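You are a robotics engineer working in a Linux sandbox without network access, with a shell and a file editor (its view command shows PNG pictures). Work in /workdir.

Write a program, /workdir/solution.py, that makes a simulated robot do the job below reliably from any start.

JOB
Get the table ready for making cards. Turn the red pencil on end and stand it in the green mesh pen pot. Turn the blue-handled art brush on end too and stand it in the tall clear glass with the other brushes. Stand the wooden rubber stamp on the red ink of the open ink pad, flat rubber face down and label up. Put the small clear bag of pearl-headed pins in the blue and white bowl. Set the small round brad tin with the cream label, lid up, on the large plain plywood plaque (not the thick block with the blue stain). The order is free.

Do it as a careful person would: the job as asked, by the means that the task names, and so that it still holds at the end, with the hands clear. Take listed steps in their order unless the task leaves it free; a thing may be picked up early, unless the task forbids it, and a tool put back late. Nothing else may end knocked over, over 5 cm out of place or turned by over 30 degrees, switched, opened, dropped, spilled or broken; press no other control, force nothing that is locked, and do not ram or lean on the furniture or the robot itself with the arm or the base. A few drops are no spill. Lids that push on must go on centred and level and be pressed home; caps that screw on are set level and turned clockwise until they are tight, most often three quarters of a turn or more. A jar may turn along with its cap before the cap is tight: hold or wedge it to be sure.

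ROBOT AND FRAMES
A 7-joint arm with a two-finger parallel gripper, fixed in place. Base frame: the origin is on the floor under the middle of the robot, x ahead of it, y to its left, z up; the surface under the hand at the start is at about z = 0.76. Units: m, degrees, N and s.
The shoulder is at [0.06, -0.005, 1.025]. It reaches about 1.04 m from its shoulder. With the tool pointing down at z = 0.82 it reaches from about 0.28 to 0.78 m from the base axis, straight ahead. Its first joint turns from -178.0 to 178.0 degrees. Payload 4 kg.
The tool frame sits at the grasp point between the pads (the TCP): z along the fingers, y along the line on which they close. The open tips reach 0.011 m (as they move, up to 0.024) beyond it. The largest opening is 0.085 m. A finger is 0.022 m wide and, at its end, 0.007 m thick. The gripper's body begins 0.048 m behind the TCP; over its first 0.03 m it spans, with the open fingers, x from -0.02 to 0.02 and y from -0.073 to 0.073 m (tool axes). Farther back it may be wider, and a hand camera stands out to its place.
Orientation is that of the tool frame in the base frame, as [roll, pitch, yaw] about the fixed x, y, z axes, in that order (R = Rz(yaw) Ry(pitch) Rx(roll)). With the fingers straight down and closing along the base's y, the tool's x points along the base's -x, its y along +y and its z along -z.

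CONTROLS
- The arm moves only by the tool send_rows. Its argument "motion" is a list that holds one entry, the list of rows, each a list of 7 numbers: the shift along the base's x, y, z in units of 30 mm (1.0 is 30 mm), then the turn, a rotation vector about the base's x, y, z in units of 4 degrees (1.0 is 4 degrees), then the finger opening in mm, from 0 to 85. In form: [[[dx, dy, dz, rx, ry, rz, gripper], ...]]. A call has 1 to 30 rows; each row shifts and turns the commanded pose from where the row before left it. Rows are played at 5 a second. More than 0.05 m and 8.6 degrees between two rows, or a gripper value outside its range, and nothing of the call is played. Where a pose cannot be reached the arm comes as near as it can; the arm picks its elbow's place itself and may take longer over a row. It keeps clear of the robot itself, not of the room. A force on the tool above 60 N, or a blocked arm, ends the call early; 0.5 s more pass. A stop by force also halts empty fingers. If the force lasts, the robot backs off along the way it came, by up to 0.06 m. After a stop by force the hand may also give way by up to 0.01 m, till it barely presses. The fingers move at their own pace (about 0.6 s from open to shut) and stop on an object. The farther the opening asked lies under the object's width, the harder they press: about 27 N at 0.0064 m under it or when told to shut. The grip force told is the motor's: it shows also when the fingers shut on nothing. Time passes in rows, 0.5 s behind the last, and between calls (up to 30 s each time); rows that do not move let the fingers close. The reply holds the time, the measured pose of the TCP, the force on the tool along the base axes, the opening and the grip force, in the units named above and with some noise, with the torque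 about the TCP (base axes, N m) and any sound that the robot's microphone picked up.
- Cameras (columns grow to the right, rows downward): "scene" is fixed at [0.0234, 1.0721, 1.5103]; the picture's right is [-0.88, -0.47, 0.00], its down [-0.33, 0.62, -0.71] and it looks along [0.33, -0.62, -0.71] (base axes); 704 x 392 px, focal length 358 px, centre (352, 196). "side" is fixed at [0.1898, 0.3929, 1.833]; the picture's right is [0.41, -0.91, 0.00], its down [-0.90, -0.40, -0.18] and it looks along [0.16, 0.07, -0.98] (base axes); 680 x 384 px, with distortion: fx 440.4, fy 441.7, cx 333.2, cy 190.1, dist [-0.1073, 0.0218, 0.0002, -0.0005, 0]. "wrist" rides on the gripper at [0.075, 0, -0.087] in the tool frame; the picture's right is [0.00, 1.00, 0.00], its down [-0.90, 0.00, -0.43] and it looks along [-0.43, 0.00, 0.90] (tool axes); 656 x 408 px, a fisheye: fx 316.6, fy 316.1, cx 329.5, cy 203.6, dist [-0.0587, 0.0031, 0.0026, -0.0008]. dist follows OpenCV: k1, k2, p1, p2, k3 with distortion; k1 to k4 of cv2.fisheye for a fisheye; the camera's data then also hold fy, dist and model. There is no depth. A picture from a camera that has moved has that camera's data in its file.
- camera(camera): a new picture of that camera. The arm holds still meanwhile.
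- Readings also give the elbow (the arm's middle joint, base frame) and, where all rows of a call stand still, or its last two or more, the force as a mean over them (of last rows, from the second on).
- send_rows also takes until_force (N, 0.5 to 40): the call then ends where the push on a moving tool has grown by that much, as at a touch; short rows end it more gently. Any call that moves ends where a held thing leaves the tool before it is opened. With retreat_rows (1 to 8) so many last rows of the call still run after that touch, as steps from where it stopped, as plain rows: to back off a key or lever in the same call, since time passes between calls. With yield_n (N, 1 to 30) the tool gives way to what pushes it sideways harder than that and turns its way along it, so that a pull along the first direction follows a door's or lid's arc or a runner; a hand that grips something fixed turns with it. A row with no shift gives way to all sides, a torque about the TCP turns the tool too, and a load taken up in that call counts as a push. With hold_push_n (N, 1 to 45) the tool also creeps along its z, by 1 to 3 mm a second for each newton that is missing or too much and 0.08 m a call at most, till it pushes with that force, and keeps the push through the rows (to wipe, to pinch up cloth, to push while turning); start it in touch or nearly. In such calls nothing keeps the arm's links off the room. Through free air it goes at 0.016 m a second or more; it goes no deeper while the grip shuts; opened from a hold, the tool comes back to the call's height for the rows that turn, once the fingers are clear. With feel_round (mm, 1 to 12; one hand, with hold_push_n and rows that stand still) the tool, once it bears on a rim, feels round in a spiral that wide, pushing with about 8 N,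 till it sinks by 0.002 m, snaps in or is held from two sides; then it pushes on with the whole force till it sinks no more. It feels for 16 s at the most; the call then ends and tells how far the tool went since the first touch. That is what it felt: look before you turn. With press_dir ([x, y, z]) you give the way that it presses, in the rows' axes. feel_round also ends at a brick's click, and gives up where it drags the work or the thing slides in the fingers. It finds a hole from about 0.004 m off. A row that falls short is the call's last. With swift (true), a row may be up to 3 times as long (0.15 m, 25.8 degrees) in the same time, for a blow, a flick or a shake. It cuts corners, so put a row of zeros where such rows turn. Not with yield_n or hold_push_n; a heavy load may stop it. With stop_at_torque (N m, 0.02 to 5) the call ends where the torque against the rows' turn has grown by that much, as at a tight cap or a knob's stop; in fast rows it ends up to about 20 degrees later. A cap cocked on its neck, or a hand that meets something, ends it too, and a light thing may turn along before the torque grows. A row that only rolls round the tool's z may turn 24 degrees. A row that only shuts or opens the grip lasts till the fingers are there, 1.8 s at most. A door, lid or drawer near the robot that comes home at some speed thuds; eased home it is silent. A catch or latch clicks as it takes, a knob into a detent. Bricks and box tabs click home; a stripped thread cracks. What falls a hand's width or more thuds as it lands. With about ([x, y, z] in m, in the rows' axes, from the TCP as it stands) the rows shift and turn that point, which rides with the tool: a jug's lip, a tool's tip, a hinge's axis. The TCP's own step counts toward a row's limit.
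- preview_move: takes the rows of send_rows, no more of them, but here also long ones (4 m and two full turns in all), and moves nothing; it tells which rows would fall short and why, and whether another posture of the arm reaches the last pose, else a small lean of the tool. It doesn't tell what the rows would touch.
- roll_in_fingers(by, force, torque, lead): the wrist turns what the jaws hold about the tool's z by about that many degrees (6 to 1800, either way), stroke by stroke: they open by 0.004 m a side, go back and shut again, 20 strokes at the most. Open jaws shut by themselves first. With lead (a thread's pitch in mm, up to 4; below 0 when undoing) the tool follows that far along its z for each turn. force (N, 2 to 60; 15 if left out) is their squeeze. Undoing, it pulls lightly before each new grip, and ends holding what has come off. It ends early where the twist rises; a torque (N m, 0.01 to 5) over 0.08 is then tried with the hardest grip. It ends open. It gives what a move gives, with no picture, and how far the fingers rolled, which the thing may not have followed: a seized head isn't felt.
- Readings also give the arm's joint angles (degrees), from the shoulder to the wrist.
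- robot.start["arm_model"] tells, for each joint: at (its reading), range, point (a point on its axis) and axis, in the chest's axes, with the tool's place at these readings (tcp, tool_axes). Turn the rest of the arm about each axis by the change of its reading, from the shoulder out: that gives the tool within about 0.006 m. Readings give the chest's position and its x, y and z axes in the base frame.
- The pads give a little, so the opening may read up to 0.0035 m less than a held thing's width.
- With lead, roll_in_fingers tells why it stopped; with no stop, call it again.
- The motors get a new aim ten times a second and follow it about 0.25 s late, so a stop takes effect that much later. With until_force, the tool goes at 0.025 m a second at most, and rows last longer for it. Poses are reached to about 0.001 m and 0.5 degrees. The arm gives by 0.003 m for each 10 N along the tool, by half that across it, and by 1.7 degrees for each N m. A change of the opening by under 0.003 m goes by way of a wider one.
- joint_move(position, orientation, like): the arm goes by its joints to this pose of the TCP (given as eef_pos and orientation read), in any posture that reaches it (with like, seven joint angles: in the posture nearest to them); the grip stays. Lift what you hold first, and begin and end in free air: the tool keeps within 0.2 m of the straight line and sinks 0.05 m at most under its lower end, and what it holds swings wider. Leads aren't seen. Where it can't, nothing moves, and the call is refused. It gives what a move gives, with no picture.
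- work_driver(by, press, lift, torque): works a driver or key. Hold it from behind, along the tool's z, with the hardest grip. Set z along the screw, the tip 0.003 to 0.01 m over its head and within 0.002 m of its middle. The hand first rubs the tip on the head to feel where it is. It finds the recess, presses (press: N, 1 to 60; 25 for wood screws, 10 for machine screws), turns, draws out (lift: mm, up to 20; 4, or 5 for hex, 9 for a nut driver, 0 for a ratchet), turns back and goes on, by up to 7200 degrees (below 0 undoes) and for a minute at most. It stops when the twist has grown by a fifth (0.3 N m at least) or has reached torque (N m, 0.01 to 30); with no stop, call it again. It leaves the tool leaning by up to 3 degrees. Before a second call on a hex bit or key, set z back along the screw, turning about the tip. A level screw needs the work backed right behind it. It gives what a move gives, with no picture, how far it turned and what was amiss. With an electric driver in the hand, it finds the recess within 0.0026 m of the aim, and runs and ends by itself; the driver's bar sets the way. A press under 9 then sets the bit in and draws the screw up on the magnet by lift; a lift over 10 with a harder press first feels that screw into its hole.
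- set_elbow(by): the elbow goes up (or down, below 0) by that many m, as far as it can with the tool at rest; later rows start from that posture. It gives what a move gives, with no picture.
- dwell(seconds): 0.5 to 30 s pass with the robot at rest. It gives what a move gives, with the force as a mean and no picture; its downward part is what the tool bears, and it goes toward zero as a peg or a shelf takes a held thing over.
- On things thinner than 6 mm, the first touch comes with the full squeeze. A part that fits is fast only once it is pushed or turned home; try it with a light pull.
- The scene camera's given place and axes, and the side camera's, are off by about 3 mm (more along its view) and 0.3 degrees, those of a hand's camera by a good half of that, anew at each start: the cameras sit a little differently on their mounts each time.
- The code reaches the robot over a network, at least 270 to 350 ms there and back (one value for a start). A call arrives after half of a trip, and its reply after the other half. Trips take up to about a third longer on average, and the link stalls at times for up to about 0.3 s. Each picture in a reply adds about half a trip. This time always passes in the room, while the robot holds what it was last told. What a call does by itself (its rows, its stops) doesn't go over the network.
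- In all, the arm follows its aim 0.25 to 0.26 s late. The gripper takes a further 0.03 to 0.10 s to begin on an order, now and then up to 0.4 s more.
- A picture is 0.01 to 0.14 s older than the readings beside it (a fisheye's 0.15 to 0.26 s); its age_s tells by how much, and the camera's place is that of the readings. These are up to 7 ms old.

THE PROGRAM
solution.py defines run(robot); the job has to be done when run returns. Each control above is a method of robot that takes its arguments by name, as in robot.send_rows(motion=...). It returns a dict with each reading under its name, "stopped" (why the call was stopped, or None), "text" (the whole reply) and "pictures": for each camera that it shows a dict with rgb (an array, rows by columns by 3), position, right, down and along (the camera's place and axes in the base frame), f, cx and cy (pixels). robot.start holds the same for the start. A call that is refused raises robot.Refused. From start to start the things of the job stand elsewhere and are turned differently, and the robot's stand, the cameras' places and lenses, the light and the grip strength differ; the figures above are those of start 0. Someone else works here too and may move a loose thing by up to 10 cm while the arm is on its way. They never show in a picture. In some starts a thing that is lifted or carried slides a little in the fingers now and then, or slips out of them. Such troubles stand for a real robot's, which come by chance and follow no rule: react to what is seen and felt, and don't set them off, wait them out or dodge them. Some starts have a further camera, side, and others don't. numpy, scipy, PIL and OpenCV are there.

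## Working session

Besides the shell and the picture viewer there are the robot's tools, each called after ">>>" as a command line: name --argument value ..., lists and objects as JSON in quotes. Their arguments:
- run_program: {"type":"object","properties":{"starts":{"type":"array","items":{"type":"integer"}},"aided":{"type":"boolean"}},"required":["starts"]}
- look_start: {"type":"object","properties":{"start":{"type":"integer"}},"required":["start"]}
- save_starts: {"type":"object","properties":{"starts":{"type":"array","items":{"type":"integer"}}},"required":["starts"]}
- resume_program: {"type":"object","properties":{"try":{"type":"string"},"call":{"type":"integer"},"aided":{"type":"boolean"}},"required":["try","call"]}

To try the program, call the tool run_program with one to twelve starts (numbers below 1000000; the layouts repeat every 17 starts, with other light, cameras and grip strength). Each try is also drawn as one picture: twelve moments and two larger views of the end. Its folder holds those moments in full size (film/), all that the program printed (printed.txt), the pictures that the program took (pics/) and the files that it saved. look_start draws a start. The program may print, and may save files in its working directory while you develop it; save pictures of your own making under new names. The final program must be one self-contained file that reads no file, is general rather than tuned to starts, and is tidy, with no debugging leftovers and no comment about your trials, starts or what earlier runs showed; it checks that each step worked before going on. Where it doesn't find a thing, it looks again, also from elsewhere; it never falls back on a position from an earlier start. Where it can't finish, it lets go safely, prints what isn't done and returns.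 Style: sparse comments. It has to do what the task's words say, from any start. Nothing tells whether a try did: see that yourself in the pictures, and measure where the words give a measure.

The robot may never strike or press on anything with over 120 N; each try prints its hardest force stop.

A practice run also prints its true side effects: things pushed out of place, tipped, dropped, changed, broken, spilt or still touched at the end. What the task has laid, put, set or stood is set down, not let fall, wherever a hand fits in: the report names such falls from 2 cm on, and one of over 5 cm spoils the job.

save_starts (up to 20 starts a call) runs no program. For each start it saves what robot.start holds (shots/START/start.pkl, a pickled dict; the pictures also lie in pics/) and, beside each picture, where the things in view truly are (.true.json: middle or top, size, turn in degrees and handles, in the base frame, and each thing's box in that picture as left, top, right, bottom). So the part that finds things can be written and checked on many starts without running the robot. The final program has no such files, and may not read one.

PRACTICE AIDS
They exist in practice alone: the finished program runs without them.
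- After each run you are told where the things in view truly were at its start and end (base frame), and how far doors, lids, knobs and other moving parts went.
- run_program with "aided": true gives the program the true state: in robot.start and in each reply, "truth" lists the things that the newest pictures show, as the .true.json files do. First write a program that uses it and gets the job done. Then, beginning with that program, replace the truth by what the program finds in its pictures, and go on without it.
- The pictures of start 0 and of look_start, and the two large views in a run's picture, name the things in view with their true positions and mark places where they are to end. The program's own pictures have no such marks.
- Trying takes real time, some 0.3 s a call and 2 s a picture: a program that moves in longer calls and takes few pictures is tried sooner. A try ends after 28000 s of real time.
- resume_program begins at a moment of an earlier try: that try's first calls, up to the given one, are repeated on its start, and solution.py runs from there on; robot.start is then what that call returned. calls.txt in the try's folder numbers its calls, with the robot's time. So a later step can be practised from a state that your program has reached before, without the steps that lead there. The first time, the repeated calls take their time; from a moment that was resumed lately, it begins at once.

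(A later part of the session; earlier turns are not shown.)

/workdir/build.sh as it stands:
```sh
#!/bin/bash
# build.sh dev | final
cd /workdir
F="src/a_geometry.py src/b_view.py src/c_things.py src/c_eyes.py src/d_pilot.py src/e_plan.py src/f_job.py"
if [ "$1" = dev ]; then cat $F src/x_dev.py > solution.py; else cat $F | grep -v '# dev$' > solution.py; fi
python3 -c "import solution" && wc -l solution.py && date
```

```bash
cd /workdir && cat src/b_view.py src/c_things.py src/e_plan.py
```

```text
# ---------------------------------------------------------------- pictures

def ramp(value, start, end):
    return np.clip((value - start) / (end - start), 0, 1).astype(np.float32)


def blur(image, sigma):
    return cv2.GaussianBlur(image.astype(np.float32), (0, 0), sigma)


def closed(image, size):
    return cv2.morphologyEx(image, cv2.MORPH_CLOSE, cv2.getStructuringElement(cv2.MORPH_ELLIPSE, (size, size)))


class View:
    """A picture of the hand camera: its geometry, and maps from 0 to 1 of what each pixel looks like."""

    def __init__(self, picture, pose, width, error):
        self.pose = pose
        self.position = picture["position"] + axes(pose) @ error
        self.matrix = np.array([picture["right"], picture["down"], picture["along"]], np.float32)
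        self.focal = np.array([picture["f"], picture["fy"]], np.float32)
        self.centre = np.array([picture["cx"], picture["cy"]], np.float32)
        self.bend = np.array([*picture["dist"][::-1], 1], np.float32)
        rgb = blur(np.asarray(picture["rgb"]), 0.6) + 4
        hand = hand_balls(round(min(width, OPEN), 3))
        hand = hand[(hand[:, 2] > -0.1) & (hand[:, 0] < 0.03)]
        self.lens = np.hypot(*(np.indices(rgb.shape[:2]).T - self.centre[::-1]).T) < 0.99 * self.focal[0]
        self.free, centres = self.lens.astype(np.float32), to_base(pose, hand[:, :3])
        for pixel, radius in zip(self.project(centres).astype(int), self.pixels_across(hand[:, 3] + 0.0025, centres)):
            cv2.circle(self.free, pixel.tolist(), int(radius), 0, -1)
        burnt = ramp(rgb, 238, 252)
        rgb = self.restored(rgb, burnt)
        self.maps = self.classify(rgb / self.white(rgb), burnt)

    def project(self, points):
        local = (points - self.position).astype(np.float32) @ self.matrix.T
        across = np.hypot(local[..., 0], local[..., 1]) + 1e-9
        angle = np.minimum(np.arctan2(across, local[..., 2]), 1.4)
        bent = angle * np.polyval(self.bend, angle ** 2)
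        return local[..., :2] * (bent / across)[..., None] * self.focal + self.centre

    def pixels_across(self, size, places):
        return (self.focal[0] * size / np.linalg.norm(places - self.position, axis=-1)).astype(int) + 1

    def behind(self, points):
        """The same view, without the pixels that a thing with these points hides."""
        view, outline = copy(self), cv2.convexHull(self.project(points).astype(np.int32))
        view.free = cv2.fillConvexPoly(self.free.copy(), outline, 0)
        cv2.polylines(view.free, [outline], True, 0, int(self.pixels_across(0.013, points.mean(0))))
        return view

    def of_hand(self, **maps):
        """The same view with other maps, and with the hand not left out."""
        view = copy(self)
        view.free, view.maps = self.lens.astype(np.float32), maps
        return view

    def restored(self, rgb, burnt):
        """The picture with its overexposed channels raised, by the tint that the table has where it is shaded."""
        pixels = rgb[::3, ::3][self.free[::3, ::3] > 0]
        pixels = pixels[pixels.mean(1) > 0.7 * np.percentile(pixels.mean(1), 85)]
        tints = pixels / pixels.mean(1, keepdims=True)
        shaded = (pixels.max(1) < 250) & (np.abs(tints - np.median(tints, axis=0)).max(1) < 0.11)
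        if shaded.sum() < 100:
            return rgb
        tint = np.median(tints[shaded], axis=0)
        return rgb + burnt ** 2 * ((rgb / tint).max(2, keepdims=True) * tint - rgb)

    def white(self, rgb):
        """The colour that the bare table has, or would have, at each pixel."""
        small, free = rgb[2::4, 2::4], self.free[2::4, 2::4] > 0
        light = small.mean(2)
        tint = small / light[..., None]
        table = free & (light > 0.7 * np.percentile(light[free], 85))
        usual = np.median(small[table], axis=0)
        white = usual
        for slack in (0.09, 0.05):
            near = table & (np.abs(tint - white / white.mean(-1, keepdims=True)).max(2) < slack)
            white = (blur(small * near[..., None], 14) + 0.02 * usual) / (blur(near, 14)[..., None] + 0.02)
        return cv2.resize(white.astype(np.float32), rgb.shape[1::-1])

    @staticmethod
    def classify(colour, burnt):
        """The maps, from the colours relative to the table's; `burnt` marks the channels that are overexposed."""
        r, g, b = np.moveaxis(np.log(colour), 2, 0)
        light = colour.mean(2)
        warm, cool = r - g, b - g
        wood = (ramp(-cool, 0.1, 0.22) * np.maximum(ramp(warm, 0.02, 0.09), burnt[..., 0])
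                * ramp(warm + cool, 0.12, 0) * ramp(light, 0.22, 0.36))
        line = 1 - light / closed(light, 9)
        spot = 1 - light / closed(light, 25)
        tinge = b - r
        blue = ramp(np.minimum(tinge, 3 * cool), 0.15, 0.55)
        blue_line = ramp(tinge + closed(-tinge, 9), 0.02, 0.15)
        cream = np.maximum(ramp(-tinge, 0.03, 0.12) * ramp(light, 0.5, 0.7), burnt[..., :2].min(2))
        glare = ramp(light, 1.05, 1.2)
        grey = ramp(np.abs(warm) + np.abs(cool), 0.16, 0.08)
        return {"light": ramp(light, 0, 1.2),
                "red": ramp(warm + np.minimum(cool, 0), 0.08, 0.45),
                "green": ramp(g - np.maximum(r, b), 0.08, 0.35),
                "blue": blue,
                "deep blue": ramp(tinge, 0, 1.3),
                "blue line": blue_line,
                "rim": np.maximum(blue, blue_line * ramp(tinge, -0.03, 0.03)),
                "wood": wood,
                "cream": cream,
                "label": np.maximum(cream, glare),
                "print": np.maximum(ramp(line * (1 + closed(burnt.min(2), 9)), 0.03, 0.4), 0.15 * glare),
                "dark": ramp(light, 0.62, 0.35),
                "line": ramp(line, 0.03, 0.4),
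                "spot": ramp(spot, 0.1, 0.5),
                "plain": grey * ramp(light, 0.5, 0.65) * ramp(line, 0.12, 0.05)}

    def worth(self, places):
        """How finely the picture shows each place; 0 for places well outside it."""
        way = places - self.position
        distance = np.linalg.norm(way, axis=1)
        margin = 0.08 * self.focal / distance[:, None]
        inside = (np.abs(self.project(places) - self.centre) < self.centre + margin).all(1)
        return inside * np.abs(way[:, 2]) / distance ** 4


def read(views, kind, points, frames):
    """The mean of a map over a thing's points, and the share of them in sight, for each frame (origin, axes)."""
    means, shares = [], []
    for origins, matrices in zip(*(np.array_split(part, 1 + len(part) // 8000) for part in frames)):
        world = origins[:, None] + points @ np.swapaxes(matrices, 1, 2)
        total, weight, seen = np.zeros(len(world)), np.full(len(world), 1e-9), np.zeros(world.shape[:2], bool)
        for view in views:
            worth = view.worth(world.mean(1))
            near = worth > 0
            if near.any():
                pixels = view.project(world[near])
                free = cv2.remap(view.free, pixels, None, cv2.INTER_LINEAR) > 0.99
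                total[near] += worth[near] * (free * cv2.remap(view.maps[kind], pixels, None, cv2.INTER_LINEAR)).sum(1)
                weight[near] += worth[near] * free.sum(1)
                seen[near] |= free
        means.append(total / weight)
        shares.append(seen.mean(1))
    return np.concatenate(means), np.concatenate(shares)


# ---------------------------------------------------------------- the things

HEIGHT = {"stamp": 0.028, "pad": 0.014, "tin": 0.022, "plaque": 0.009, "bag": 0.046, "bowl": 0.06,
          "brush": 0.01, "glass": 0.15, "pencil": 0.008, "pot": 0.098}
LENGTH = {"brush": 0.225, "pencil": 0.172}
FLOOR = {"pad": 0.014, "plaque": 0.009, "bowl": 0.022, "glass": 0.013, "pot": 0.004}
PLACE = {"stamp": "pad", "tin": "plaque", "bag": "bowl", "brush": "glass", "pencil": "pot"}


def block(length, width, height):
    return np.vstack([sheet(length, width, z) for z in line(0.002, height, 0.01)])


def cup(bottom, top, height):
    return np.vstack([ring(bottom + (top - bottom) * z / height, z) for z in line(0, height, 0.007)])


def rod(name):
    return line([-LENGTH[name] / 2, 0, HEIGHT[name] / 2], [LENGTH[name] / 2, 0, HEIGHT[name] / 2])


def tumbled(points, form):
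    turn, height = BAG_LIES[form]
    return Rotation.from_euler("x", turn, degrees=True).apply(points - 0.023 * UP) + height * UP


BAG = np.vstack([block(0.062, 0.06, 0.012), block(0.062, 0.012, 0.046) + [0, 0.024, 0]])
# The ways that the bag can lie: its turn about its x, and the height of its middle.
BAG_LIES = {"bag": (0, 0.023), "bag on its back": (-87, 0.029), "bag on its face": (145, 0.002)}
# Surface points in each thing's own frame: the origin is under its middle, x runs along its length
# (toward the bristles of the brush and the point of the pencil).
SHAPE = {"stamp": block(0.062, 0.032, 0.028), "plaque": block(0.12, 0.08, 0.009),
         "pad": np.vstack([block(0.11, 0.072, 0.016), sheet(0.11, 0.072, 0.008) + [0, 0.072, 0]]),
         "tin": np.vstack([cup(0.034, 0.036, 0.022), cup(0.01, 0.024, 0.022)]),
         **{form: tumbled(BAG, form) for form in BAG_LIES},
         "bowl": np.vstack([ring(r, 0.008 + 0.052 * (r / 0.064) ** 2.6) for r in line(0.008, 0.064, 0.002)]),
         "glass": cup(0.026, 0.032, 0.15), "pot": cup(0.038, 0.04, 0.098),
         "brush": rod("brush"), "pencil": rod("pencil"),
         "stamp on its side": block(0.062, 0.028, 0.032), "stamp on its back": block(0.062, 0.032, 0.028),
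         "stamp on its end": block(0.032, 0.028, 0.062)}
# A fallen stamp has its rubber up or toward y; this is what a quarter turn toward y makes of it.
ROLLED = {"stamp on its side": "stamp", "stamp on its end": "stamp", "stamp on its back": "stamp on its side"}
# The room that the brushes in the glass may take up, till they have been looked at.
CROWN = cup(0.03, 0.042, 0.09) + 0.15 * UP


def middle_of(form):
    return SHAPE[form][:, 2].max() / 2 * UP


@dataclass
class Thing:
    """A thing on the table; its form is its name, with how it lies if it has fallen over."""
    form: str
    at: np.ndarray
    yaw: float = 0.0
    score: float = 1.0
    seen: float = 1.0
    sharp: float = 1.0
    contents: np.ndarray = field(default_factory=lambda: np.zeros((0, 3)))

    @property
    def name(self):
        return self.form.split()[0]

    def spot(self):
        return np.r_[self.at, self.yaw]

    def place(self, local):
        return self.at + local @ spin(self.yaw).T

    def local(self, points):
        return (points - self.at) @ spin(self.yaw)

    def points(self):
        return np.vstack([self.place(SHAPE[self.form]), self.at + self.contents])

    def apart(self, other):
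        return np.linalg.norm((self.place(SHAPE[self.form]) - other.place(SHAPE[self.form]))[:, :2], axis=1).max()


@dataclass
class Hold:
    """Where a held thing's frame sits in the tool frame."""
    form: str
    at: np.ndarray
    matrix: np.ndarray
    width: float

    @property
    def name(self):
        return self.form.split()[0]

    @classmethod
    def taking(cls, thing, pose, width):
        return cls(thing.form, to_tool(pose, thing.at), axes(pose).T @ spin(thing.yaw), width)

    def rolled(self):
        """The same hold, in the frame that the thing has after a quarter turn toward standing."""
        form, turns = ROLLED[self.form], [90, 90 * (self.form == "stamp on its end")]
        matrix = self.matrix @ Rotation.from_euler("XZ", turns, degrees=True).as_matrix()
        return Hold(form, self.place(middle_of(self.form)) - matrix @ middle_of(form), matrix, self.width)

    def place(self, local):
        return self.at + local @ self.matrix.T

    def balls(self):
        points = SHAPE[self.form]
        points = points[::max(1, len(points) // 60)]
        return np.column_stack([self.place(points), np.full(len(points), 0.005)])

    def points(self, pose):
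        return to_base(pose, self.place(SHAPE[self.form]))

    def frame(self, pose):
        return to_base(pose, self.at[None])[0], axes(pose) @ self.matrix

    def pose_for(self, local, place, matrix):
        """The pose that turns the thing to `matrix` and brings its point `local` to `place`."""
        turn = matrix @ self.matrix.T
        return pose_of(place - turn @ self.place(local), turn)


# ---------------------------------------------------------------- choosing grips and ways to set down

GRIP_STATION = {"brush": 0.069, "pencil": 0.054}
BAG_GRIP = {"bag": (0, 0.013, 0.01), "bag on its back": (0, -0.012, 0.022), "bag on its face": (0, -0.009, 0.006)}


@dataclass
class Option:
    """A chain of poses that leads from free air to a grip or a release."""
    poses: np.ndarray
    opening: float
    cost: float
    width: float = 0.0

    def __post_init__(self):
        self.poses[:, 3] = self.poses[0, 3] + wrap(self.poses[:, 3] - self.poses[0, 3])


def above(pose, back=0.045, up=0.045):
    return shifted(pose, up * UP - back * axes(pose)[:, 2])


def approach(pose):
    return np.array([above(pose), above(pose, 0.015, 0.015), pose])


def viewpoint(camera, head, tilt):
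    return pose_with(CAMERA, np.array(camera, float), head, tilt)


def viewpoints(thing, tall):
    """The places to look at a thing from close by; those from which `tall` points hide it cost more."""
    height = {"glass": 0.45, "pot": 0.34}.get(thing.name, 0.29 if thing.name in LENGTH else 0.26)
    options = []
    for back, turn, more in product((0.13, 0.19) if thing.name == "glass" else (-0.03, 0.02, 0.08, 0.14, 0.2),
                                    (0, -45, 45), (0, 0.07, 0.14)):
        head, middle = outward(thing.at) + turn, thing.at + HEIGHT[thing.name] * UP
        camera = thing.at - back * level(head) + (height + more) * UP
        tilt = 16 + np.degrees(np.arctan2(back, camera[2] - middle[2]))
        hidden = tall.gaps(line(middle, camera)).min() < 0.02
        options.append(Option(viewpoint(camera, head, tilt)[None], OPEN,
                              8 * abs(back - 0.02) + abs(turn) / 70 + 10 * more + 2 * hidden))
    return options


def grip_at(point, head, tilt, width, opening, cost):
    """A grip whose lowest finger corner comes to the height of `point`, with the pads astride it."""
    sin, cos = np.sin(np.radians(tilt)), np.cos(np.radians(tilt))
    if width < 0.02:
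        local = np.array([-0.011 * np.clip(tilt / 20, -1, 1), 0, tip_reach(width)])
        rise = (0.011 - abs(local[0])) * abs(sin)
    else:
        local = np.array([-0.004 * sin, 0, tip_reach(width) - 0.009])
        rise = 0.009 * cos + (0.011 - abs(local[0])) * abs(sin)
    pose = pose_with(local, point + rise * UP, head, tilt)
    return Option(approach(pose), opening, cost, width)


def rolling_grips(thing):
    """Grips at a steep slant, with which the hand can roll a fallen stamp toward its y."""
    width, options = np.ptp(SHAPE[thing.form][:, 0]), []
    for turn, tilt in ((90, 52), (90, 58), (-90, -32), (-90, -38)):
        pose = pose_with((tip_reach(width) - 0.002) * UP, thing.at + middle_of(thing.form), thing.yaw + turn, tilt)
        options.append(Option(approach(pose), min(OPEN, width + 0.026), 0, width))
    return options


def pinches(thing):
    """Where the pads can take a thing: point, head, width, opening, cost, and how far off the point they may be."""
    name, at, yaw = thing.name, thing.at, thing.yaw
    if name == "stamp":
        (length, width, _), low = np.ptp(SHAPE[thing.form], axis=0), at + 2 * middle_of(thing.form) - 0.021 * UP
        return [(low, yaw + 90 * k, length, min(OPEN, length + 0.026), 1, 0.008) if k % 2 else
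                (low, yaw + 90 * k, width, width + 0.026, 0, length / 2 - 0.009) for k in range(4)]
    if name == "tin":
        return [(at + 0.005 * UP, outward(at) + turn, 0.071, OPEN, abs(turn) / 60, 0) for turn in range(-90, 91, 15)]
    if name == "bag":
        ends, slope = thing.place(np.array([BAG_GRIP[thing.form], (0, 0.008, 0.003)]))
        return [(ends, yaw + 90 * k, 0.06, OPEN, 0, 0.012) if k % 2 else (slope, yaw + 90 * k, 0.043, 0.078, 3, 0.02)
                for k in range(4) if k % 2 or thing.form == name]
    return [(at + 0.001 * UP, yaw + turn, 0.008, 0.03, 0, LENGTH[name] / 2 - 0.02) for turn in (0, 180)]


def grips(thing, flat=False):
    """The ways to take a thing; `flat` ones only serve to lay it down elsewhere."""
    name, yaw = thing.name, thing.yaw
    if thing.form in ROLLED and not flat:
        return rolling_grips(thing)
    if name not in LENGTH:
        return [grip_at(point, head, tilt, width, opening, cost + abs(tilt - 15) / 40)
                for point, head, width, opening, cost, _ in pinches(thing) for tilt in (0, 8, 15, 22, 30, 38, 46)]
    if flat:
        return [grip_at(thing.place(np.array([station, 0, 0.001])), yaw + turn, tilt, 0.008, 0.03,
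                        20 * abs(station - 0.01) + tilt / 30)
                for station in (-0.035, -0.01, 0.01, 0.035) for turn in (0, 180) for tilt in (0, 20, 35)]
    ends, best = ((1,), 55) if name == "brush" else ((1, -1), 48)
    return [grip_at(thing.place(np.array([end * GRIP_STATION[name], 0, 0.001])), yaw + 90 + 90 * end, best + more,
                    0.008, 0.03, abs(more) / 10 + 0.2 * (end > 0)) for end in ends for more in (-6, -3, 0, 4)]


def cramped_grips(thing):
    """Grips off the middle, high up and at any slant, to get a thing out of a tight spot."""
    rises = (0,) if thing.name in LENGTH else (0, 0.012)
    return [grip_at(point + off * level(head) + rise * UP, head, tilt, width, min(opening, width + 0.018),
                    cost / 3 + 0.5 * abs(off) / (play or 1) + 60 * rise + abs(tilt - 15) / 80)
            for point, head, width, opening, cost, play in pinches(thing)
            for off, rise, tilt in product(np.unique(np.linspace(-play, play, 7)), rises, range(-30, 60, 8))]


def upright(ahead, lean, top):
    """A rod's frame: on end with its end `top` up, leaning by the level vector `lean` (radians)."""
    x = top * unit(UP + lean)
    y = unit(np.cross(x, level(ahead)))
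    return np.column_stack([x, y, np.cross(x, y)])


def top_end(hold):
    return 1.0 if hold.matrix[0, 0] + hold.matrix[2, 0] < 0 else -1.0


def foot_of(hold):
    return np.array([-top_end(hold) * LENGTH[hold.name] / 2, 0, HEIGHT[hold.name] / 2])


def free_side(glass):
    """The level direction in which the mouth of the glass is farthest from the brushes in it."""
    standing = glass.contents[glass.contents[:, 2] > 0.13]
    if not len(standing):
        return -level(outward(glass.at))
    sides = level(np.arange(0, 360, 10.0))
    gaps = np.linalg.norm(0.018 * sides[:, None, :2] - standing[:, :2], axis=2)
    return sides[np.argmax(gaps.min(1) + 0.3 * gaps.mean(1))]


def standings(hold, holder):
    """The ways to stand a held rod in its holder, where it ends leaning lightly toward the rim.

    The hand turns about the rod on the way down, so that it can end beside what stands there already.
    """
    top, foot, options = top_end(hold), foot_of(hold), []
    glass = holder.name == "glass"
    free, height = free_side(holder), HEIGHT[holder.name]
    for turn in range(-120, 121, 8):
        first, last = outward(holder.at) + np.clip(turn, -48, 48), outward(holder.at) + turn
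        side, offset, lean = (free, 0.006, 0.09) if glass else (level(last), 0.021, 0.1)
        stages = ((0.006, height + 0.028, first, 0), (0.006, 0.55 * height, last, 0),
                  (offset, FLOOR[holder.name], last, lean))
        mouth, inside, down = (hold.pose_for(foot, holder.at + out * side + z * UP, upright(ahead, slope * side, top))
                               for out, z, ahead, slope in stages)
        entries = [0.1 * UP, *(0.05 * level(first + np.array([180, 90, -90])))] if glass else [0.01 * UP]
        for entry in entries:
            porch = shifted(mouth, entry)
            gate = shifted(porch, -(0.06 if glass else 0.04) * level(first))
            options.append(Option(np.array([gate, porch, mouth, inside, down]), hold.width + 0.016,
                                  abs(turn) / 160 + 3 * entry[2]))
    return options


def settings(hold, spot, yaws, cost=0.0, tips=(0,)):
    """The ways to set a held thing down level at a spot, or tipped by a few degrees about the jaws' line."""
    options = []
    for yaw in yaws:
        for tip in tips:
            pose = hold.pose_for(np.zeros(3), spot, spin(yaw))
            pose = pose_with(hold.at, spot + abs(tip) * 0.0004 * UP, pose[3], pose[4] + tip, pose[5])
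            hover = shifted(above(pose, 0.02, 0.055), -0.03 * (hold.name != "bag") * level(pose[3]))
            options.append(Option(np.array([hover, above(pose, 0.003, 0.02), pose]), min(OPEN, hold.width + 0.016),
                                  cost + abs(tip) / 20 + abs(wrap(pose[3] - outward(spot))) / 120))
    return options


def placings(hold, target):
    if hold.name in LENGTH:
        return standings(hold, target)
    spot = target.at + FLOOR[target.name] * UP
    if hold.name == "stamp":
        return [option for skew in (0, -6, 6, -12, 12)
                for option in settings(hold, spot, target.yaw + skew + np.array([0, 180]), abs(skew) / 8)]
    ahead = outward(spot) - bearing(hold.matrix[0])
    return settings(hold, spot, ahead + np.arange(-75, 76, 15), tips=(0, -12, 12, 24) if hold.name == "bag" else (0,))
```

```bash
cd /workdir && cat src/c_eyes.py
```

```text
# ---------------------------------------------------------------- what the things look like

def frame(x, y, z, step=0.008):
    corners = np.array([[x, y, z], [-x, y, z], [-x, -y, z], [x, -y, z], [x, y, z]])
    return np.vstack([line(a, b, step)[:-1] for a, b in zip(corners[:-1], corners[1:])])


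def strip(start, end, ys=(0,), step=0.008):
    return np.vstack([line([start, y, 0.004], [end, y, 0.004], step) for y in ys])


def rings(radii, z, count=32):
    return np.vstack([ring(radius, z, count) for radius in radii])


def beads(form, *which):
    return np.vstack([tumbled(PEARLS[i], form) + ring(0.003, 0, 5) for i in which])


def bag_cues(form):
    reds, gold, greys, blues = (beads(form, *which) for which in ((1, 2), (0,), (3, 4, 5), (6, 7, 8)))
    return [("spot", rings((0.012, 0.024), 0.008, 7), 0.12, 0.2), ("red", reds, 0.1, 0.3), ("wood", gold, 0.3, 0.65),
            ("spot", greys, 0.25, 0.5), ("spot", blues, 0.25, 0.45), ("red", greys, 0.2, 0.08),
            ("wood", greys, 0.3, 0.1), ("spot", ring(0.05, 0.004), 0.35, 0.18)]


def bag_edges(form):
    return [("spot", beads(form, *range(9)), ring(0.046, 0.004)), ("red", beads(form, 1, 2), beads(form, 0)),
            ("wood", beads(form, 0), beads(form, 1, 3))]


PEARLS = np.array([[0.1, -9.2, 5.3], [-13, -8.1, 5.2], [-25.1, 14.8, 12.9], [11.6, -12.3, 5.3], [23.1, -16.9, 4.9],
                   [27.6, -4.1, 5.4], [-23, 24.8, 29.6], [-7.2, 25.1, 31.4], [-16.1, 24.2, 14.2]]) / 1000

# The turns to try, and the cues (map, points, poor mean, good mean). The first cue holds at any turn
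# and only narrows the search.
TURNS = {"stamp": range(0, 180, 10), "stamp on its side": range(0, 360, 10), "stamp on its back": range(0, 180, 10),
         "stamp on its end": range(0, 360, 10), "pad": range(0, 360, 8), "plaque": range(0, 180, 8),
         "brush": range(0, 360, 2), "pencil": range(0, 360, 3), **dict.fromkeys(BAG_LIES, range(0, 360, 8))}
CROSSING = np.vstack([ring(0.002, 0.004, 4), ring(0.014, 0.004, 20)])
FLANK = sheet(0.056, 0.016, 0.032) - [0, 0.002, 0]
RUBBER = line([-0.027, 0.012, 0.03], [0.027, 0.012, 0.03], 0.003)
BUTT = sheet(0.026, 0.016, 0.062) - [0, 0.002, 0]
RUBBER_END = line([-0.012, 0.012, 0.06], [0.012, 0.012, 0.06], 0.002)
CUES = {
    "stamp": [("wood", ring(0.011, 0.028, 8), 0.3, 0.5),
              ("spot", sheet(0.036, 0.008, 0.028, 0.004), 0.2, 0.45),
              ("wood", frame(0.028, 0.013, 0.028), 0.5, 0.75),
              ("wood", frame(0.044, 0.029, 0.028), 0.55, 0.3),
              ("spot", frame(0.0235, 0.0105, 0.028, 0.004), 0.5, 0.3)],
    "stamp on its side": [("wood", ring(0.007, 0.032, 8), 0.3, 0.5),
                          ("wood", FLANK, 0.6, 0.85),
                          ("red", RUBBER, 0.15, 0.45),
                          ("wood", frame(0.044, 0.027, 0.032), 0.55, 0.3),
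                          ("line", FLANK, 0.15, 0.06)],
    "stamp on its end": [("wood", ring(0.006, 0.062, 8), 0.3, 0.5),
                         ("wood", BUTT, 0.6, 0.85),
                         ("red", RUBBER_END, 0.15, 0.45),
                         ("wood", frame(0.028, 0.026, 0.062), 0.55, 0.3),
                         ("line", BUTT, 0.15, 0.06)],
    "stamp on its back": [("red", ring(0.01, 0.028, 8), 0.3, 0.5),
                          ("red", sheet(0.05, 0.02, 0.028, 0.01), 0.5, 0.8),
                          ("red", frame(0.036, 0.021, 0.028), 0.3, 0.1),
                          ("wood", frame(0.0305, 0.0155, 0.0235), 0.05, 0.22)],
    "pad": [("red", ring(0.026, 0.014, 12), 0.1, 0.2),
            ("red", frame(0.045, 0.026, 0.014, 0.02), 0.45, 0.7),
            ("light", sheet(0.08, 0.04, 0.005, 0.04) + [0, 0.072, 0], 0.7, 0.56),
            ("red", frame(0.06, 0.041, 0.014), 0.4, 0.15),
            ("dark", frame(0.052, 0.033, 0.014), 0.25, 0.5)],
    "plaque": [("wood", rings((0.038, 0.052), 0.009, 8), 0.15, 0.25),
               ("wood", frame(0.055, 0.035, 0.009, 0.02), 0.45, 0.7),
               ("wood", frame(0.067, 0.047, 0.009), 0.3, 0.1),
               ("line", frame(0.052, 0.033, 0.009), 0.16, 0.08)],
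    "tin": [("label", ring(0.019, 0.022, 8), 0.15, 0.3),
            ("label", rings((0.012, 0.02, 0.026), 0.022, 12), 0.25, 0.55),
            ("wood", ring(0.02, 0.022, 16), 0.4, 0.1),
            ("line", ring(0.02, 0.022), 0.07, 0.03),
            ("print", rings((0.003, 0.008, 0.013), 0.022, 12), 0.04, 0.11),
            ("red", rings((0.003, 0.01), 0.022, 8), 0.25, 0.1),
            ("spot", ring(0.0315, 0.022), 0.04, 0.14)],
    **{form: bag_cues(form) for form in BAG_LIES},
    "bowl": [("rim", ring(0.064, 0.06, 16), 0.1, 0.2),
             ("rim", ring(0.064, 0.06, 64), 0.14, 0.28),
             ("rim", rings((0.04, 0.05, 0.057), 0.06), 0.1, 0.04),
             ("dark", ring(0.055, 0.06), 0.6, 0.3)],
    "pot": [("green", ring(0.039, 0.098, 12), 0.2, 0.3),
            ("green", ring(0.039, 0.098, 48), 0.22, 0.42),
            ("green", ring(0.047, 0.098), 0.55, 0.35),
            ("green", rings((0.015, 0.03), 0.006, 12), 0.3, 0.6)],
    "glass": [("line", ring(0.0313, 0.15, 16), 0.15, 0.3),
              ("line", ring(0.0313, 0.15, 64), 0.25, 0.48),
              ("line", rings((0.026, 0.037), 0.15), 0.36, 0.22),
              ("green", ring(0.0313, 0.15), 0.25, 0.1),
              ("red", np.vstack([rings((0.008, 0.016, 0.022), z, 16) for z in (0.08, 0.11, 0.14)]), -0.06, 0.06)],
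    "brush": [("blue", CROSSING, 0.06, 0.12),
              ("blue", strip(-0.03, 0.048, (-0.002, 0.002), 0.015), 0.3, 0.55),
              ("blue", strip(-0.104, -0.035, (-0.0015, 0, 0.0015), 0.015), 0.05, 0.25),
              ("blue", strip(-0.1, 0.05, (-0.011, 0.011)), 0.3, 0.12),
              ("blue", strip(0.06, 0.11), 0.4, 0.15),
              ("wood", strip(0.088, 0.102, step=0.003), 0.05, 0.35)],
    "pencil": [("red", CROSSING, 0.06, 0.12),
               ("red", strip(-0.058, 0.068, (-0.002, 0.002), 0.02), 0.3, 0.5),
               ("red", strip(0.005, 0.068, (-0.003, 0, 0.003), 0.015), 0.08, 0.25),
               ("red", strip(-0.058, -0.005, (-0.003, 0, 0.003), 0.015), 0.08, 0.25),
               ("red", strip(-0.06, 0.07, (-0.01, 0.01)), 0.3, 0.12),
               ("red", strip(0.082, 0.1, step=0.003), 0.2, 0.06),
               ("red", strip(-0.073, -0.067, step=0.002), 0.4, 0.15),
               ("red", strip(-0.084, -0.079, step=0.002), 0.03, 0.2),
               ("red", strip(-0.11, -0.094, step=0.003), 0.3, 0.1)]}

# Edges (map, points on the thing, points just off it) give the exact place.
EDGES = {
    "stamp": [("wood", frame(0.03, 0.015, 0.028, 0.003), frame(0.0325, 0.0175, 0.028, 0.003)),
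              ("spot", frame(0.0185, 0.0045, 0.028, 0.001), frame(0.0225, 0.008, 0.028, 0.001))],
    "stamp on its side": [("wood", frame(0.03, 0.0108, 0.032, 0.003) - [0, 0.0022, 0],
                           frame(0.0325, 0.0133, 0.032, 0.003) - [0, 0.0022, 0]),
                          ("red", RUBBER, RUBBER - [0, 0.005, 0])],
    "stamp on its end": [("wood", frame(0.0148, 0.0105, 0.062, 0.002) - [0, 0.0022, 0],
                          frame(0.0173, 0.013, 0.062, 0.002) - [0, 0.0022, 0]),
                         ("red", RUBBER_END, RUBBER_END - [0, 0.005, 0])],
    "stamp on its back": [("red", frame(0.0278, 0.0128, 0.028, 0.003), frame(0.0305, 0.0155, 0.028, 0.003)),
                          ("wood", frame(0.0305, 0.0155, 0.0235, 0.003), frame(0.034, 0.019, 0.0235, 0.003))],
    "pad": [("red", frame(0.05, 0.031, 0.014, 0.004), frame(0.0535, 0.0345, 0.014, 0.004)),
            ("dark", frame(0.0515, 0.0325, 0.014, 0.004), frame(0.0555, 0.0365, 0.014, 0.004))],
    "plaque": [("wood", frame(0.0588, 0.0388, 0.009, 0.004), frame(0.0615, 0.0415, 0.009, 0.004))],
    "tin": [(kind, ring(0.0267, 0.022, 64), ring(0.0295, 0.022, 64)) for kind in ("light", "cream")],
    **{form: bag_edges(form) for form in BAG_LIES},
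    "bowl": [("blue line", ring(0.064, 0.06, 96), ring(0.061, 0.06, 96))],
    "pot": [("green", ring(0.039, 0.096, 64), ring(0.0425, 0.096, 64)),
            ("line", ring(0.039, 0.096, 64), rings((0.035, 0.043), 0.096))],
    "glass": [("line", ring(0.0313, 0.15, 96), rings((0.0283, 0.0343), 0.15, 48))],
    "brush": [("blue", strip(-0.105, 0.05, (-0.002, 0, 0.002), 0.004),
               strip(-0.105, 0.05, (-0.006, -0.004, 0.004, 0.006))),
              ("blue", strip(0.047, 0.052, step=0.001), strip(0.054, 0.059, step=0.001)),
              ("wood", strip(0.085, 0.09, step=0.001), strip(0.078, 0.083, step=0.001))],
    "pencil": [("red", strip(-0.06, 0.07, (-0.003, 0, 0.003), 0.004),
                strip(-0.06, 0.07, (-0.007, -0.005, 0.005, 0.007))),
               ("red", strip(-0.061, -0.056, step=0.001), strip(-0.069, -0.064, step=0.001)),
               ("red", strip(0.066, 0.071, step=0.001), strip(0.074, 0.079, step=0.001))]}
SHARP = {"stamp": 0.7, "stamp on its side": 1.1, "stamp on its end": 1.25, "stamp on its back": 0.8, "pad": 0.6,
         "plaque": 0.3, "tin": 0.35, "bowl": 0.22, "pot": 0.55, "glass": 0.3, "brush": 1.2, "pencil": 1.6,
         **dict.fromkeys(BAG_LIES, 1.7)}

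# A rod's paint: its colour, the maps for its thin end and for its body, and where it begins and ends.
PAINT = {"brush": ("blue", "rim", "deep blue", -0.108, 0.053), "pencil": ("red", "red", "red", -0.062, 0.072)}
SEAT = {"pad": (0.05, 0.033), "plaque": (0.058, 0.038), "bowl": (0.035, 0.035)}
FOUND = 0.3


def frames_of(spots):
    """The frames of things that lie level at the spots [x, y, z, yaw]."""
    return spots[:, :3], spin(spots[:, 3])


def grid(low, high, step):
    x, y = np.meshgrid(np.arange(low[0], high[0], step), np.arange(low[1], high[1], step))
    return np.column_stack([x.ravel(), y.ravel(), np.full(x.size, TABLE), np.zeros(x.size)])


def disc(radius, step):
    points = grid((-radius, -radius), (radius + 0.001, radius + 0.001), step)[:, :3] - TABLE * UP
    return points[np.linalg.norm(points, axis=1) <= radius]


def cue_value(views, cue, frames, unseen=0.5):
    kind, points, poor, good = cue
    mean, share = read(views, kind, points, frames)
    trust = ramp(share, 0.05, 0.3)
    return trust * (0.02 + 0.98 * ramp(mean, poor, good)) + (1 - trust) * unseen


def sharpness(views, edges, frames):
    total = 0.0
    for kind, on, off in edges:
        (inside, share), (outside, other) = read(views, kind, on, frames), read(views, kind, off, frames)
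        total = total + (inside - outside) * ramp(np.minimum(share, other), 0.05, 0.15)
    return total


def fitted(views, form, start, expected=False):
    """The thing near `start`, where its edges lie best on the pictures; less is asked where it is expected."""
    spot, turn = start, np.degrees(1 / np.linalg.norm(SHAPE[form][:, :2], axis=1).max())
    moves = np.array(list(product((0, -1, 1), (0, -1, 1), (0,), (0, -turn, turn) if form in TURNS else (0,))))
    for step in (0.003, 0.0015, 0.0007, 0.0003):
        for _ in range(3):
            spots = spot + step * moves
            sharp = sharpness(views, EDGES[form], frames_of(spots))
            spot = spots[np.argmax(sharp)]
            if np.argmax(sharp) == 0:
                break
    frames = frames_of(spot[None])
    values = np.sort([cue_value(views, cue, frames)[0] for cue in CUES[form][1:]])
    if expected and np.linalg.norm((spot - start)[:2]) < 0.006 and form.split()[0] in PLACE:
        values = values[1:]
    score = np.prod(values) * ramp(sharp.max() / SHARP[form], 0.5, 1)
    seen = read(views, *EDGES[form][0][:2], frames)[1][0]
    return Thing(form, spot[:3], spot[3], score, seen, sharp.max())


def merit(match):
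    return np.sqrt(match.score * match.seen) * match.sharp / SHARP[match.form]


def search(views, form, spots, hint=None):
    """The best match for a thing that lies about one of the spots, or None; less is asked of it at the hint."""
    first, *others = CUES[form]
    turns = np.array(TURNS.get(form, [0]))
    spots = np.repeat(spots[cue_value(views, first, frames_of(spots), unseen=0.0) > 0.1], len(turns), axis=0)
    spots[:, 3], values = np.resize(turns, len(spots)), np.ones(len(spots))
    for cue in others:
        if len(spots):
            values = values * cue_value(views, cue, frames_of(spots))
            spots, values = spots[values > 0.025], values[values > 0.025]
    matches = []
    if hint is not None:
        match = fitted(views, form, hint.spot(), expected=True)
        matches.append(replace(match, score=min(1, (3 if match.apart(hint) < 0.01 else 1) * match.score)))
    if len(spots):
        values = np.sqrt(values) * sharpness(views, EDGES[form], frames_of(spots))
    while len(spots) and len(matches) < 5:
        start = spots[np.argmax(values)]
        matches.append(fitted(views, form, start))
        apart = (np.linalg.norm(spots[:, :2] - start[:2], axis=1) > 0.012) | (np.abs(wrap(spots[:, 3] - start[3])) > 30)
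        spots, values = spots[apart], values[apart]
    return max((match for match in matches if match.score > FOUND), key=merit, default=None)


def brushes_in(views, glass):
    """Points along the brushes that stand in the glass, from its foot, found by their heads of bristles."""
    spots = grid(glass.at - 0.06, glass.at + 0.06, 0.0015)
    head = line([0, 0, 0.214], [0, 0, 0.226], 0.003)
    reads = [read([view], "wood", head, frames_of(spots)) for view in views]
    values = np.min([np.where(share > 0.5, mean, 0.6) for mean, share in reads], axis=0)
    values = values * (np.sum([share > 0.5 for _, share in reads], axis=0) > 1)
    places, brushes = spots[:, :3] - glass.at, []
    while values.max() > 0.35:
        top = places[np.argmax(values)]
        group = (np.linalg.norm(places - top, axis=1) < 0.008) & (values > 0)
        top = np.average(places[group], axis=0, weights=values[group])
        crossing = top * min(0.85, 0.027 / np.linalg.norm(top)) + 0.15 * UP
        slope = (top + 0.22 * UP - crossing) / 0.07
        brushes.append(line(crossing - 0.137 * slope, crossing + 0.09 * slope))
        values[group] = 0
    print('     heads', [b[-5].round(3).tolist() for b in brushes])  # dev
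    return np.vstack(brushes + [np.zeros((0, 3))])


def standing_rod(views, name, holder):
    """How clearly two of the views show the rod standing in the holder, and points along it from the holder's foot."""
    inner, mouth = (0.02, 0.028) if holder.name == "glass" else (0.034, 0.036)
    feet, crossings = np.swapaxes(list(product(disc(inner, 0.006), disc(mouth, 0.003))), 0, 1)
    feet = feet + FLOOR[holder.name] * UP
    along = unit(crossings + HEIGHT[holder.name] * UP - feet)
    across = unit(np.cross(along, [1, 0, 0]))
    frames = holder.at + feet, np.stack([along, across, np.cross(along, across)], -1)
    start, end = (0.09, 0.16) if name == "brush" else (0.06, 0.145)
    core = line([start, 0, 0], [end, 0, 0], 0.008)
    flanks = np.vstack([core[::2] + offset for offset in np.roll(ring(0.01, 0, 6), 1, axis=1)])
    values = np.sort([sharpness([view], [(PAINT[name][0], core, flanks)], frames) for view in views], axis=0)[-2:][0]
    best = np.argmax(values)
    return values[best], line(feet[best], feet[best] + LENGTH[name] * along[best])


def regripped(view, hold):
    """The hold on a rod as the picture shows it, if it has clearly slid along itself or swung between the pads."""
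    _, thin, thick, start, end = PAINT[hold.name]
    paint = np.array([[start, 0, 0.005 if hold.name == "brush" else 0.008], [end, 0, 0.008]])
    thin, thick = (cv2.dilate(view.maps[kind], np.ones((1, 11))) for kind in (thin, thick))
    pixels = view.project(to_base(view.pose, hold.place(line(*paint))))
    full = np.percentile(cv2.remap(thick, pixels[None], None, cv2.INTER_LINEAR), 75)
    spread = view.of_hand(thin=thin, thick=ramp(thick, 0.55 * full, 0.8 * full + 0.01))
    steps = np.outer(np.arange(0.001, 0.012, 0.001), [1, 0, 0])
    edges = [("thin", paint[0] + steps, paint[0] - steps), ("thick", paint[1] - steps, paint[1] + steps),
             ("thick", line(*paint), np.vstack([paint[0] - 3 * steps, paint[1] + steps]))]
    if hold.name == "pencil":
        eraser = line([-0.085, 0, 0.008], [-0.078, 0, 0.008], 0.001)
        edges.append(("thin", eraser, np.vstack([eraser + [0.011, 0, 0], eraser - [0.012, 0, 0]])))
    body, along = hold.place(SHAPE[hold.name]), hold.matrix[:, 0]
    pivot = body[np.argmin(np.linalg.norm(body - 0.015 * UP, axis=1))]
    slides, swings = np.array(list(product(np.linspace(-0.04, 0.04, 81), np.linspace(-30, 30, 121)))).T
    turns = Rotation.from_euler("y", swings, degrees=True).as_matrix()
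    places = pivot + np.einsum("nij,nj->ni", turns, hold.at - pivot + slides[:, None] * along)
    frames = to_base(view.pose, places), axes(view.pose) @ turns @ hold.matrix
    values = sharpness([spread], edges, frames) - 8 * np.abs(slides) - 0.01 * np.abs(swings)
    best = np.argmax(values)
    print('    ', hold.name, 'slide', slides[best].round(4), swings[best], values[best].round(2), values[len(values) // 2].round(2))  # dev
    clear = values[best] > 1.5 and (abs(slides[best]) > 0.006 or abs(swings[best]) > 4.5)
    return replace(hold, at=places[best], matrix=turns[best] @ hold.matrix) if clear else hold


def finger_outline(grown):
    """Points of the tool frame along those edges of the open fingers that the camera sees against the table."""
    inner, side, tip = 0.0422 - grown, 0.0096 + grown, 0.0099 + grown
    edges = np.vstack([line([-side, inner, -0.02], [-side, inner, 0.004], 0.003),
                       line([-0.007, inner, tip], [0.008, inner, tip], 0.002),
                       line([side, 0.044, tip], [side, 0.049, tip], 0.0007)])
    return np.vstack([edges, edges * [1, -1, 1]])


def camera_error(views):
    """How far the camera sits off its stated place (tool frame), from where it sees the open fingers."""
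    view = views[0].of_hand(light=np.mean([view.maps["light"] for view in views], axis=0))
    error, moves = np.zeros(3), np.array(list(product(range(-5, 6), repeat=3)))
    for step, band in ((0.0016, 0.0016), (0.0005, 0.0005), (0.00015, 0.0005)):
        errors = error + step * moves
        frames = to_base(view.pose, -errors), np.tile(axes(view.pose), (len(errors), 1, 1))
        contrast = sharpness([view], [("light", finger_outline(band), finger_outline(-band))], frames)
        error = errors[np.argmax(contrast)]
    print('     camera', (1000 * error).round(1), contrast.max().round(2))  # dev
    return error * (contrast.max() > 0.15)


class Eyes:
    """Takes pictures with the hand camera and keeps track of where the things are."""

    def __init__(self, robot, pilot):
        self.robot, self.pilot = robot, pilot
        self.things = {}
        self.dropped = set()
        self.error = np.zeros(3)
        self.unfit = None
        self.edge = 0.0

    def look(self):
        reply = self.robot.camera(camera="wrist")
        dev_log(self, reply)  # dev
        return View(reply["pictures"]["wrist"], self.pilot.pose, self.pilot.width, self.error)

    def calibrate(self, views):
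        self.error = camera_error(views)
        for view in views:
            view.position += axes(view.pose) @ self.error

    def seated(self, name, spots):
        """Raises the spots on the pad, on the plaque and in the bowl to the height at which a thing rests there."""
        for seat, half in SEAT.items():
            if name in PLACE and seat in self.things:
                on = (np.abs(self.things[seat].local(spots[:, :3])[:, :2]) < half).all(1)
                spots[on, 2] = TABLE + FLOOR[seat]
        return spots

    def uncovered(self, name, views):
        """The views without what is hidden by a thing that has been set on this one."""
        for load, seat in PLACE.items():
            if seat == name and load in self.things and name in self.things and self.things[load].at[2] > TABLE + 0.004:
                views = [view.behind(self.things[load].points()) for view in views]
        return views

    def keep(self, found):
        known = self.things.get(found.name)
        if known:
            period = 180 if found.form in ("stamp", "stamp on its back", "plaque") else 360
            found.yaw = known.yaw + (found.form in TURNS) * wrap(found.yaw - known.yaw, period)
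            found.contents = known.contents
        elif found.name == "glass":
            found.contents = CROWN
        self.things[found.name] = found

    def best_match(self, name, views, spots, known=None, anew=True):
        """The best match for a thing; one that has had a fall is also looked for in the other ways that it may lie."""
        views, spots = self.uncovered(name, views), self.seated(name, spots)
        forms = [known.form if known else name]
        if anew and name in self.dropped:
            forms = [form for form in SHAPE if form.startswith(name)]
        matches = [search(views, form, spots, known if known and known.form == form else None) for form in forms]
        return max(filter(None, matches), key=merit, default=None)

    def find(self, name, views, far):
        """Looks for a thing all over the table up to x = far, and tells whether it was found."""
        spots = grid((0.1, -0.5), (far, 1.0), 0.003)
        found = self.best_match(name, views, spots[np.linalg.norm(spots[:, :2] - SHOULDER[:2], axis=1) < 0.98])
        print('     find', name, found and (found.form, found.spot().round(3).tolist(), round(float(found.score), 2), round(float(found.seen), 2), round(float(found.sharp), 2)))  # dev
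        if found:
            self.keep(found)
        return found is not None

    def locate(self, name, views, anew=False):
        """The thing as the views show it near its last known place; at a new place it has to be in full sight."""
        known, reach = self.things[name], 0.22 if anew and name in self.dropped else 0.13
        found = self.best_match(name, views, grid(known.at - reach, known.at + reach, 0.003), known, anew)
        if found and (np.linalg.norm((found.at - known.at)[:2]) < 0.012 or found.score > 0.5 and found.seen > 0.7):
            return found
        return None

    def refresh(self, name, views, anew=False):
        """Notes where the thing is now; returns how far that is from its last known place, or None if unseen."""
        known, found = self.things[name], self.locate(name, views, anew)
        print('     refresh', found.form if found else name, found and (found.spot().round(3).tolist(), round(float(found.score), 2), round(float(found.seen), 2), round(float(found.sharp), 2), round(1000 * float(np.linalg.norm(found.at - known.at)), 1)))  # dev
        if found is None:
            return None
        self.keep(found)
        return found.apart(known) if found.form == known.form else np.inf

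    def tall(self, but):
        return Obstacles(thing for name, thing in self.things.items() if name != but and HEIGHT[name] > 0.05)

    def hidden(self, name, view):
        thing = self.things[name]
        return (read([view], *EDGES[thing.form][0][:2], frames_of(thing.spot()[None]))[1][0] < 0.35
                or self.tall(name).gaps(line(thing.at + 0.03 * UP, view.position)).min() < 0)

    def watch(self, view, *but):
        """Notes the other things nearby that the view shows at a new place, and tells whether there were any."""
        moved = False
        for name, known in list(self.things.items()):
            if name not in but and np.linalg.norm(known.at - view.position) < 0.5:
                found = self.locate(name, [view])
                way = found.at - known.at if found else np.zeros(3)
                if np.linalg.norm(way) > 0.03 and np.linalg.norm(np.cross(way, unit(known.at - view.position))) > 0.012:
                    print('     watch', name, known.at.round(3), found.at.round(3))  # dev
                    self.keep(found)
                    moved = True
        return moved

    def chart(self, views):
        """Notes the table's near edge, and where there is no bare table, leaving aside the known things."""
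        spots = grid((0.0, -0.6), (1.1, 1.1), 0.01)
        plain, share = read(views, "plain", sheet(0.008, 0.008, 0, 0.008), frames_of(spots))
        bare = plain * share > 0.55
        known = cKDTree(np.vstack([thing.points()[:, :2] for thing in self.things.values()] + [SHOULDER[:2]]))
        self.unfit = cKDTree(spots[~bare & (known.query(spots[:, :2])[0] > 0.025), :2])
        xs = np.unique(spots[:, 0])
        widths = (spots[bare, :1] == xs).sum(0)
        self.edge = min([xs[np.argmax(widths > 0.5 * widths.max())]] + [thing.at[0] for thing in self.things.values()])
        print('     edge', self.edge)  # dev

    def bare(self, thing):
        return self.unfit.query(thing.points()[:, :2])[0].min() > 0.015

    def shows_inside(self, name, views):
        """Whether the views show a rod standing in its holder, or the bag lying in the bowl."""
        target = self.things[PLACE[name]]
        if name in LENGTH:
            clearness, body = standing_rod(views, name, target)
            print('     standing', name, round(float(clearness), 2), body[[0, -1]].round(3).tolist())  # dev
            if clearness > 0.15:
                self.things.pop(name, None)
                target.contents = np.vstack([target.contents, body])
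            return clearness > 0.15
        filled = read(views, "spot", rings((0.006, 0.016, 0.026), 0.032), frames_of(target.spot()[None]))[0][0]
        print('     filled', round(float(filled), 2))  # dev
        return filled > 0.12

    def rests_on(self, name):
        """Whether the stamp is wholly on the ink, or the tin well on the plaque."""
        offsets = np.abs(self.things[PLACE[name]].local(self.things[name].place(SHAPE[name]))[:, :2]).max(0)
        print('     offsets', name, offsets.round(4))  # dev
        limits = (0.05, 0.031) if name == "stamp" else (0.064, 0.048)
        return self.things[name].form == name and (offsets < limits).all()
```

```bash
cd /workdir && ls runs | tail -5; ls runs/035* | head -20; grep -n -B12 -A12 "held thing" runs/035*/*411*/printed.txt | cut -c1-220 | head -80
```

```text
035_start385
035_start394
035_start395
035_start411
035_start428
runs/035_start380:
calls.txt
dev.txt
film
film.png
pics
printed.txt
solution.py
views.json

runs/035_start381:
calls.txt
dev.txt
film
film.png
pics
printed.txt
solution.py
views.json
grep: runs/035*/*411*/printed.txt: No such file or directory
```

```bash
cd /workdir && grep -n -B10 -A14 "left" runs/035_start411/printed.txt runs/035_start411/dev.txt | cut -c1-220 | head -90
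```

```text
runs/035_start411/printed.txt-1-[52] pencil: the pencil has slipped out of the fingers
runs/035_start411/printed.txt:2:[52] pencil: a move was stopped (stopped in row 1: the held thing left the tool; the commanded pose is now the measured one)
runs/035_start411/printed.txt-3-[83] All five things are in their places.
--
runs/035_start411/dev.txt-92-[48]      tight 5.0
runs/035_start411/dev.txt-93-[49]      refresh pencil ([0.298, -0.147, 0.76, 99.999], 1.0, 1.0, 2.13, 1.3)
runs/035_start411/dev.txt-94-[49]    grip pencil [ 0.309 -0.211  0.786 99.999 48.     0.   ] 0.03 373.9
runs/035_start411/dev.txt-95-[49]      swing 1 
runs/035_start411/dev.txt-96-[50]      refresh pencil ([0.296, -0.149, 0.76, 99.999], 1.0, 1.0, 2.06, 2.9)
runs/035_start411/dev.txt-97-[51]      refresh pencil ([0.298, -0.147, 0.76, 98.534], 1.0, 1.0, 2.56, 2.1)
runs/035_start411/dev.txt-98-[51]      feel: stopped in row 8: the force on the tool changed by as much as was asked; the commanded pose now lies on the row's line, as far along as the tool got [-0.0001 -0.0009  0.0124] 
runs/035_start411/dev.txt-99-[52]      refresh pencil ([0.298, -0.147, 0.76, 98.734], 1.0, 1.0, 2.49, 0.4)
runs/035_start411/dev.txt-100-[52]      width pencil 0.0076 [ 0.2 -1.1 -0.7] tilt 47.9
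runs/035_start411/dev.txt-101-[52] !!! pencil: the pencil has slipped out of the fingers
runs/035_start411/dev.txt:102:[52] !!! pencil: a move was stopped (stopped in row 1: the held thing left the tool; the commanded pose is now the measured one)
runs/035_start411/dev.txt-103-[52]      swing 3 
runs/035_start411/dev.txt-104-[53]      refresh pencil ([0.293, -0.148, 0.76, 103.897], 1.0, 1.0, 2.75, 1.9)
runs/035_start411/dev.txt-105-[53]    grip pencil [  0.309  -0.211   0.786 103.897  48.      0.   ] 0.03 439.5
runs/035_start411/dev.txt-106-[53]      swing 1 
runs/035_start411/dev.txt-107-[54]      refresh pencil ([0.292, -0.15, 0.76, 104.067], 1.0, 1.0, 2.87, 2.6)
runs/035_start411/dev.txt-108-[55]      refresh pencil ([0.293, -0.149, 0.76, 104.067], 1.0, 1.0, 2.88, 1.1)
runs/035_start411/dev.txt-109-[55]      feel: stopped in row 9: the force on the tool changed by as much as was asked; the commanded pose now lies on the row's line, as far along as the tool got [-0.0002 -0.0004  0.0123]
runs/035_start411/dev.txt-110-[56]      refresh pencil ([0.293, -0.149, 0.76, 104.067], 1.0, 1.0, 2.86, 0.0)
runs/035_start411/dev.txt-111-[56]      width pencil 0.0078 [-0.3 -0.3 -0.4] tilt 48.1
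runs/035_start411/dev.txt-112-[56]      leave edge 0.089
runs/035_start411/dev.txt-113-[56]    way [  0.696  -0.045   0.917 175.983 -36.189   0.   ] 0.03 [-33.  15. -35. 107.  29.  20. 154.]
runs/035_start411/dev.txt-114-[57]      pencil slide -0.002 -0.5 3.67 3.22
runs/035_start411/dev.txt-115-[57]      refresh pot ([0.682, -0.044, 0.76, 0.0], 1.0, 0.89, 0.89, 1.7)
runs/035_start411/dev.txt-116-[58]      pencil slide -0.002 -1.5 3.66 2.8
```

```bash
cd /workdir && ./build.sh final && grep -n "# dev\|DBG\|sys\.\|dev_\|open(" solution.py; awk 'length>120' solution.py; grep -n "print(" solution.py; grep -n "^\s*#" solution.py; python3 -m pyflakes solution.py 2>/dev/null; cp solution.py final_v3.py; diff <(cat src/[a-f]_*.py) <(cat src_bak11/[a-f]_*.py) && echo same
```

```text
1856 solution.py
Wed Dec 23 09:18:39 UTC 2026
1732:                print(f"{name}: {trouble}")
1839:                print(f"{name}: {trouble}")
1854:        print(f"Not done: the {name} is not in its place at the {PLACE[name]}.")
1856:        print("All five things are in their places.")
39:# ---------------------------------------------------------------- geometry
121:# ---------------------------------------------------------------- the arm and the hand
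389:# ---------------------------------------------------------------- pictures
532:# ---------------------------------------------------------------- the things
559:# The ways that the bag can lie: its turn about its x, and the height of its middle.
561:# Surface points in each thing's own frame: the origin is under its middle, x runs along its length
562:# (toward the bristles of the brush and the point of the pencil).
572:# A fallen stamp has its rubber up or toward y; this is what a quarter turn toward y makes of it.
574:# The room that the brushes in the glass may take up, till they have been looked at.
655:# ---------------------------------------------------------------- what the things look like
689:# The turns to try, and the cues (map, points, poor mean, good mean). The first cue holds at any turn
690:# and only narrows the search.
765:# Edges (map, points on the thing, points just off it) give the exact place.
798:# A rod's paint: its colour, the maps for its thin end and for its body, and where it begins and ends.
1095:# ---------------------------------------------------------------- moving
1182:# ---------------------------------------------------------------- choosing grips and ways to set down
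1364:# ---------------------------------------------------------------- the job
1366:# Two rounds of views over the whole table: the camera's x and y, its head and its tilt.
1629:        # The closing pads have turned the thing parallel to them and centred it.
same
```

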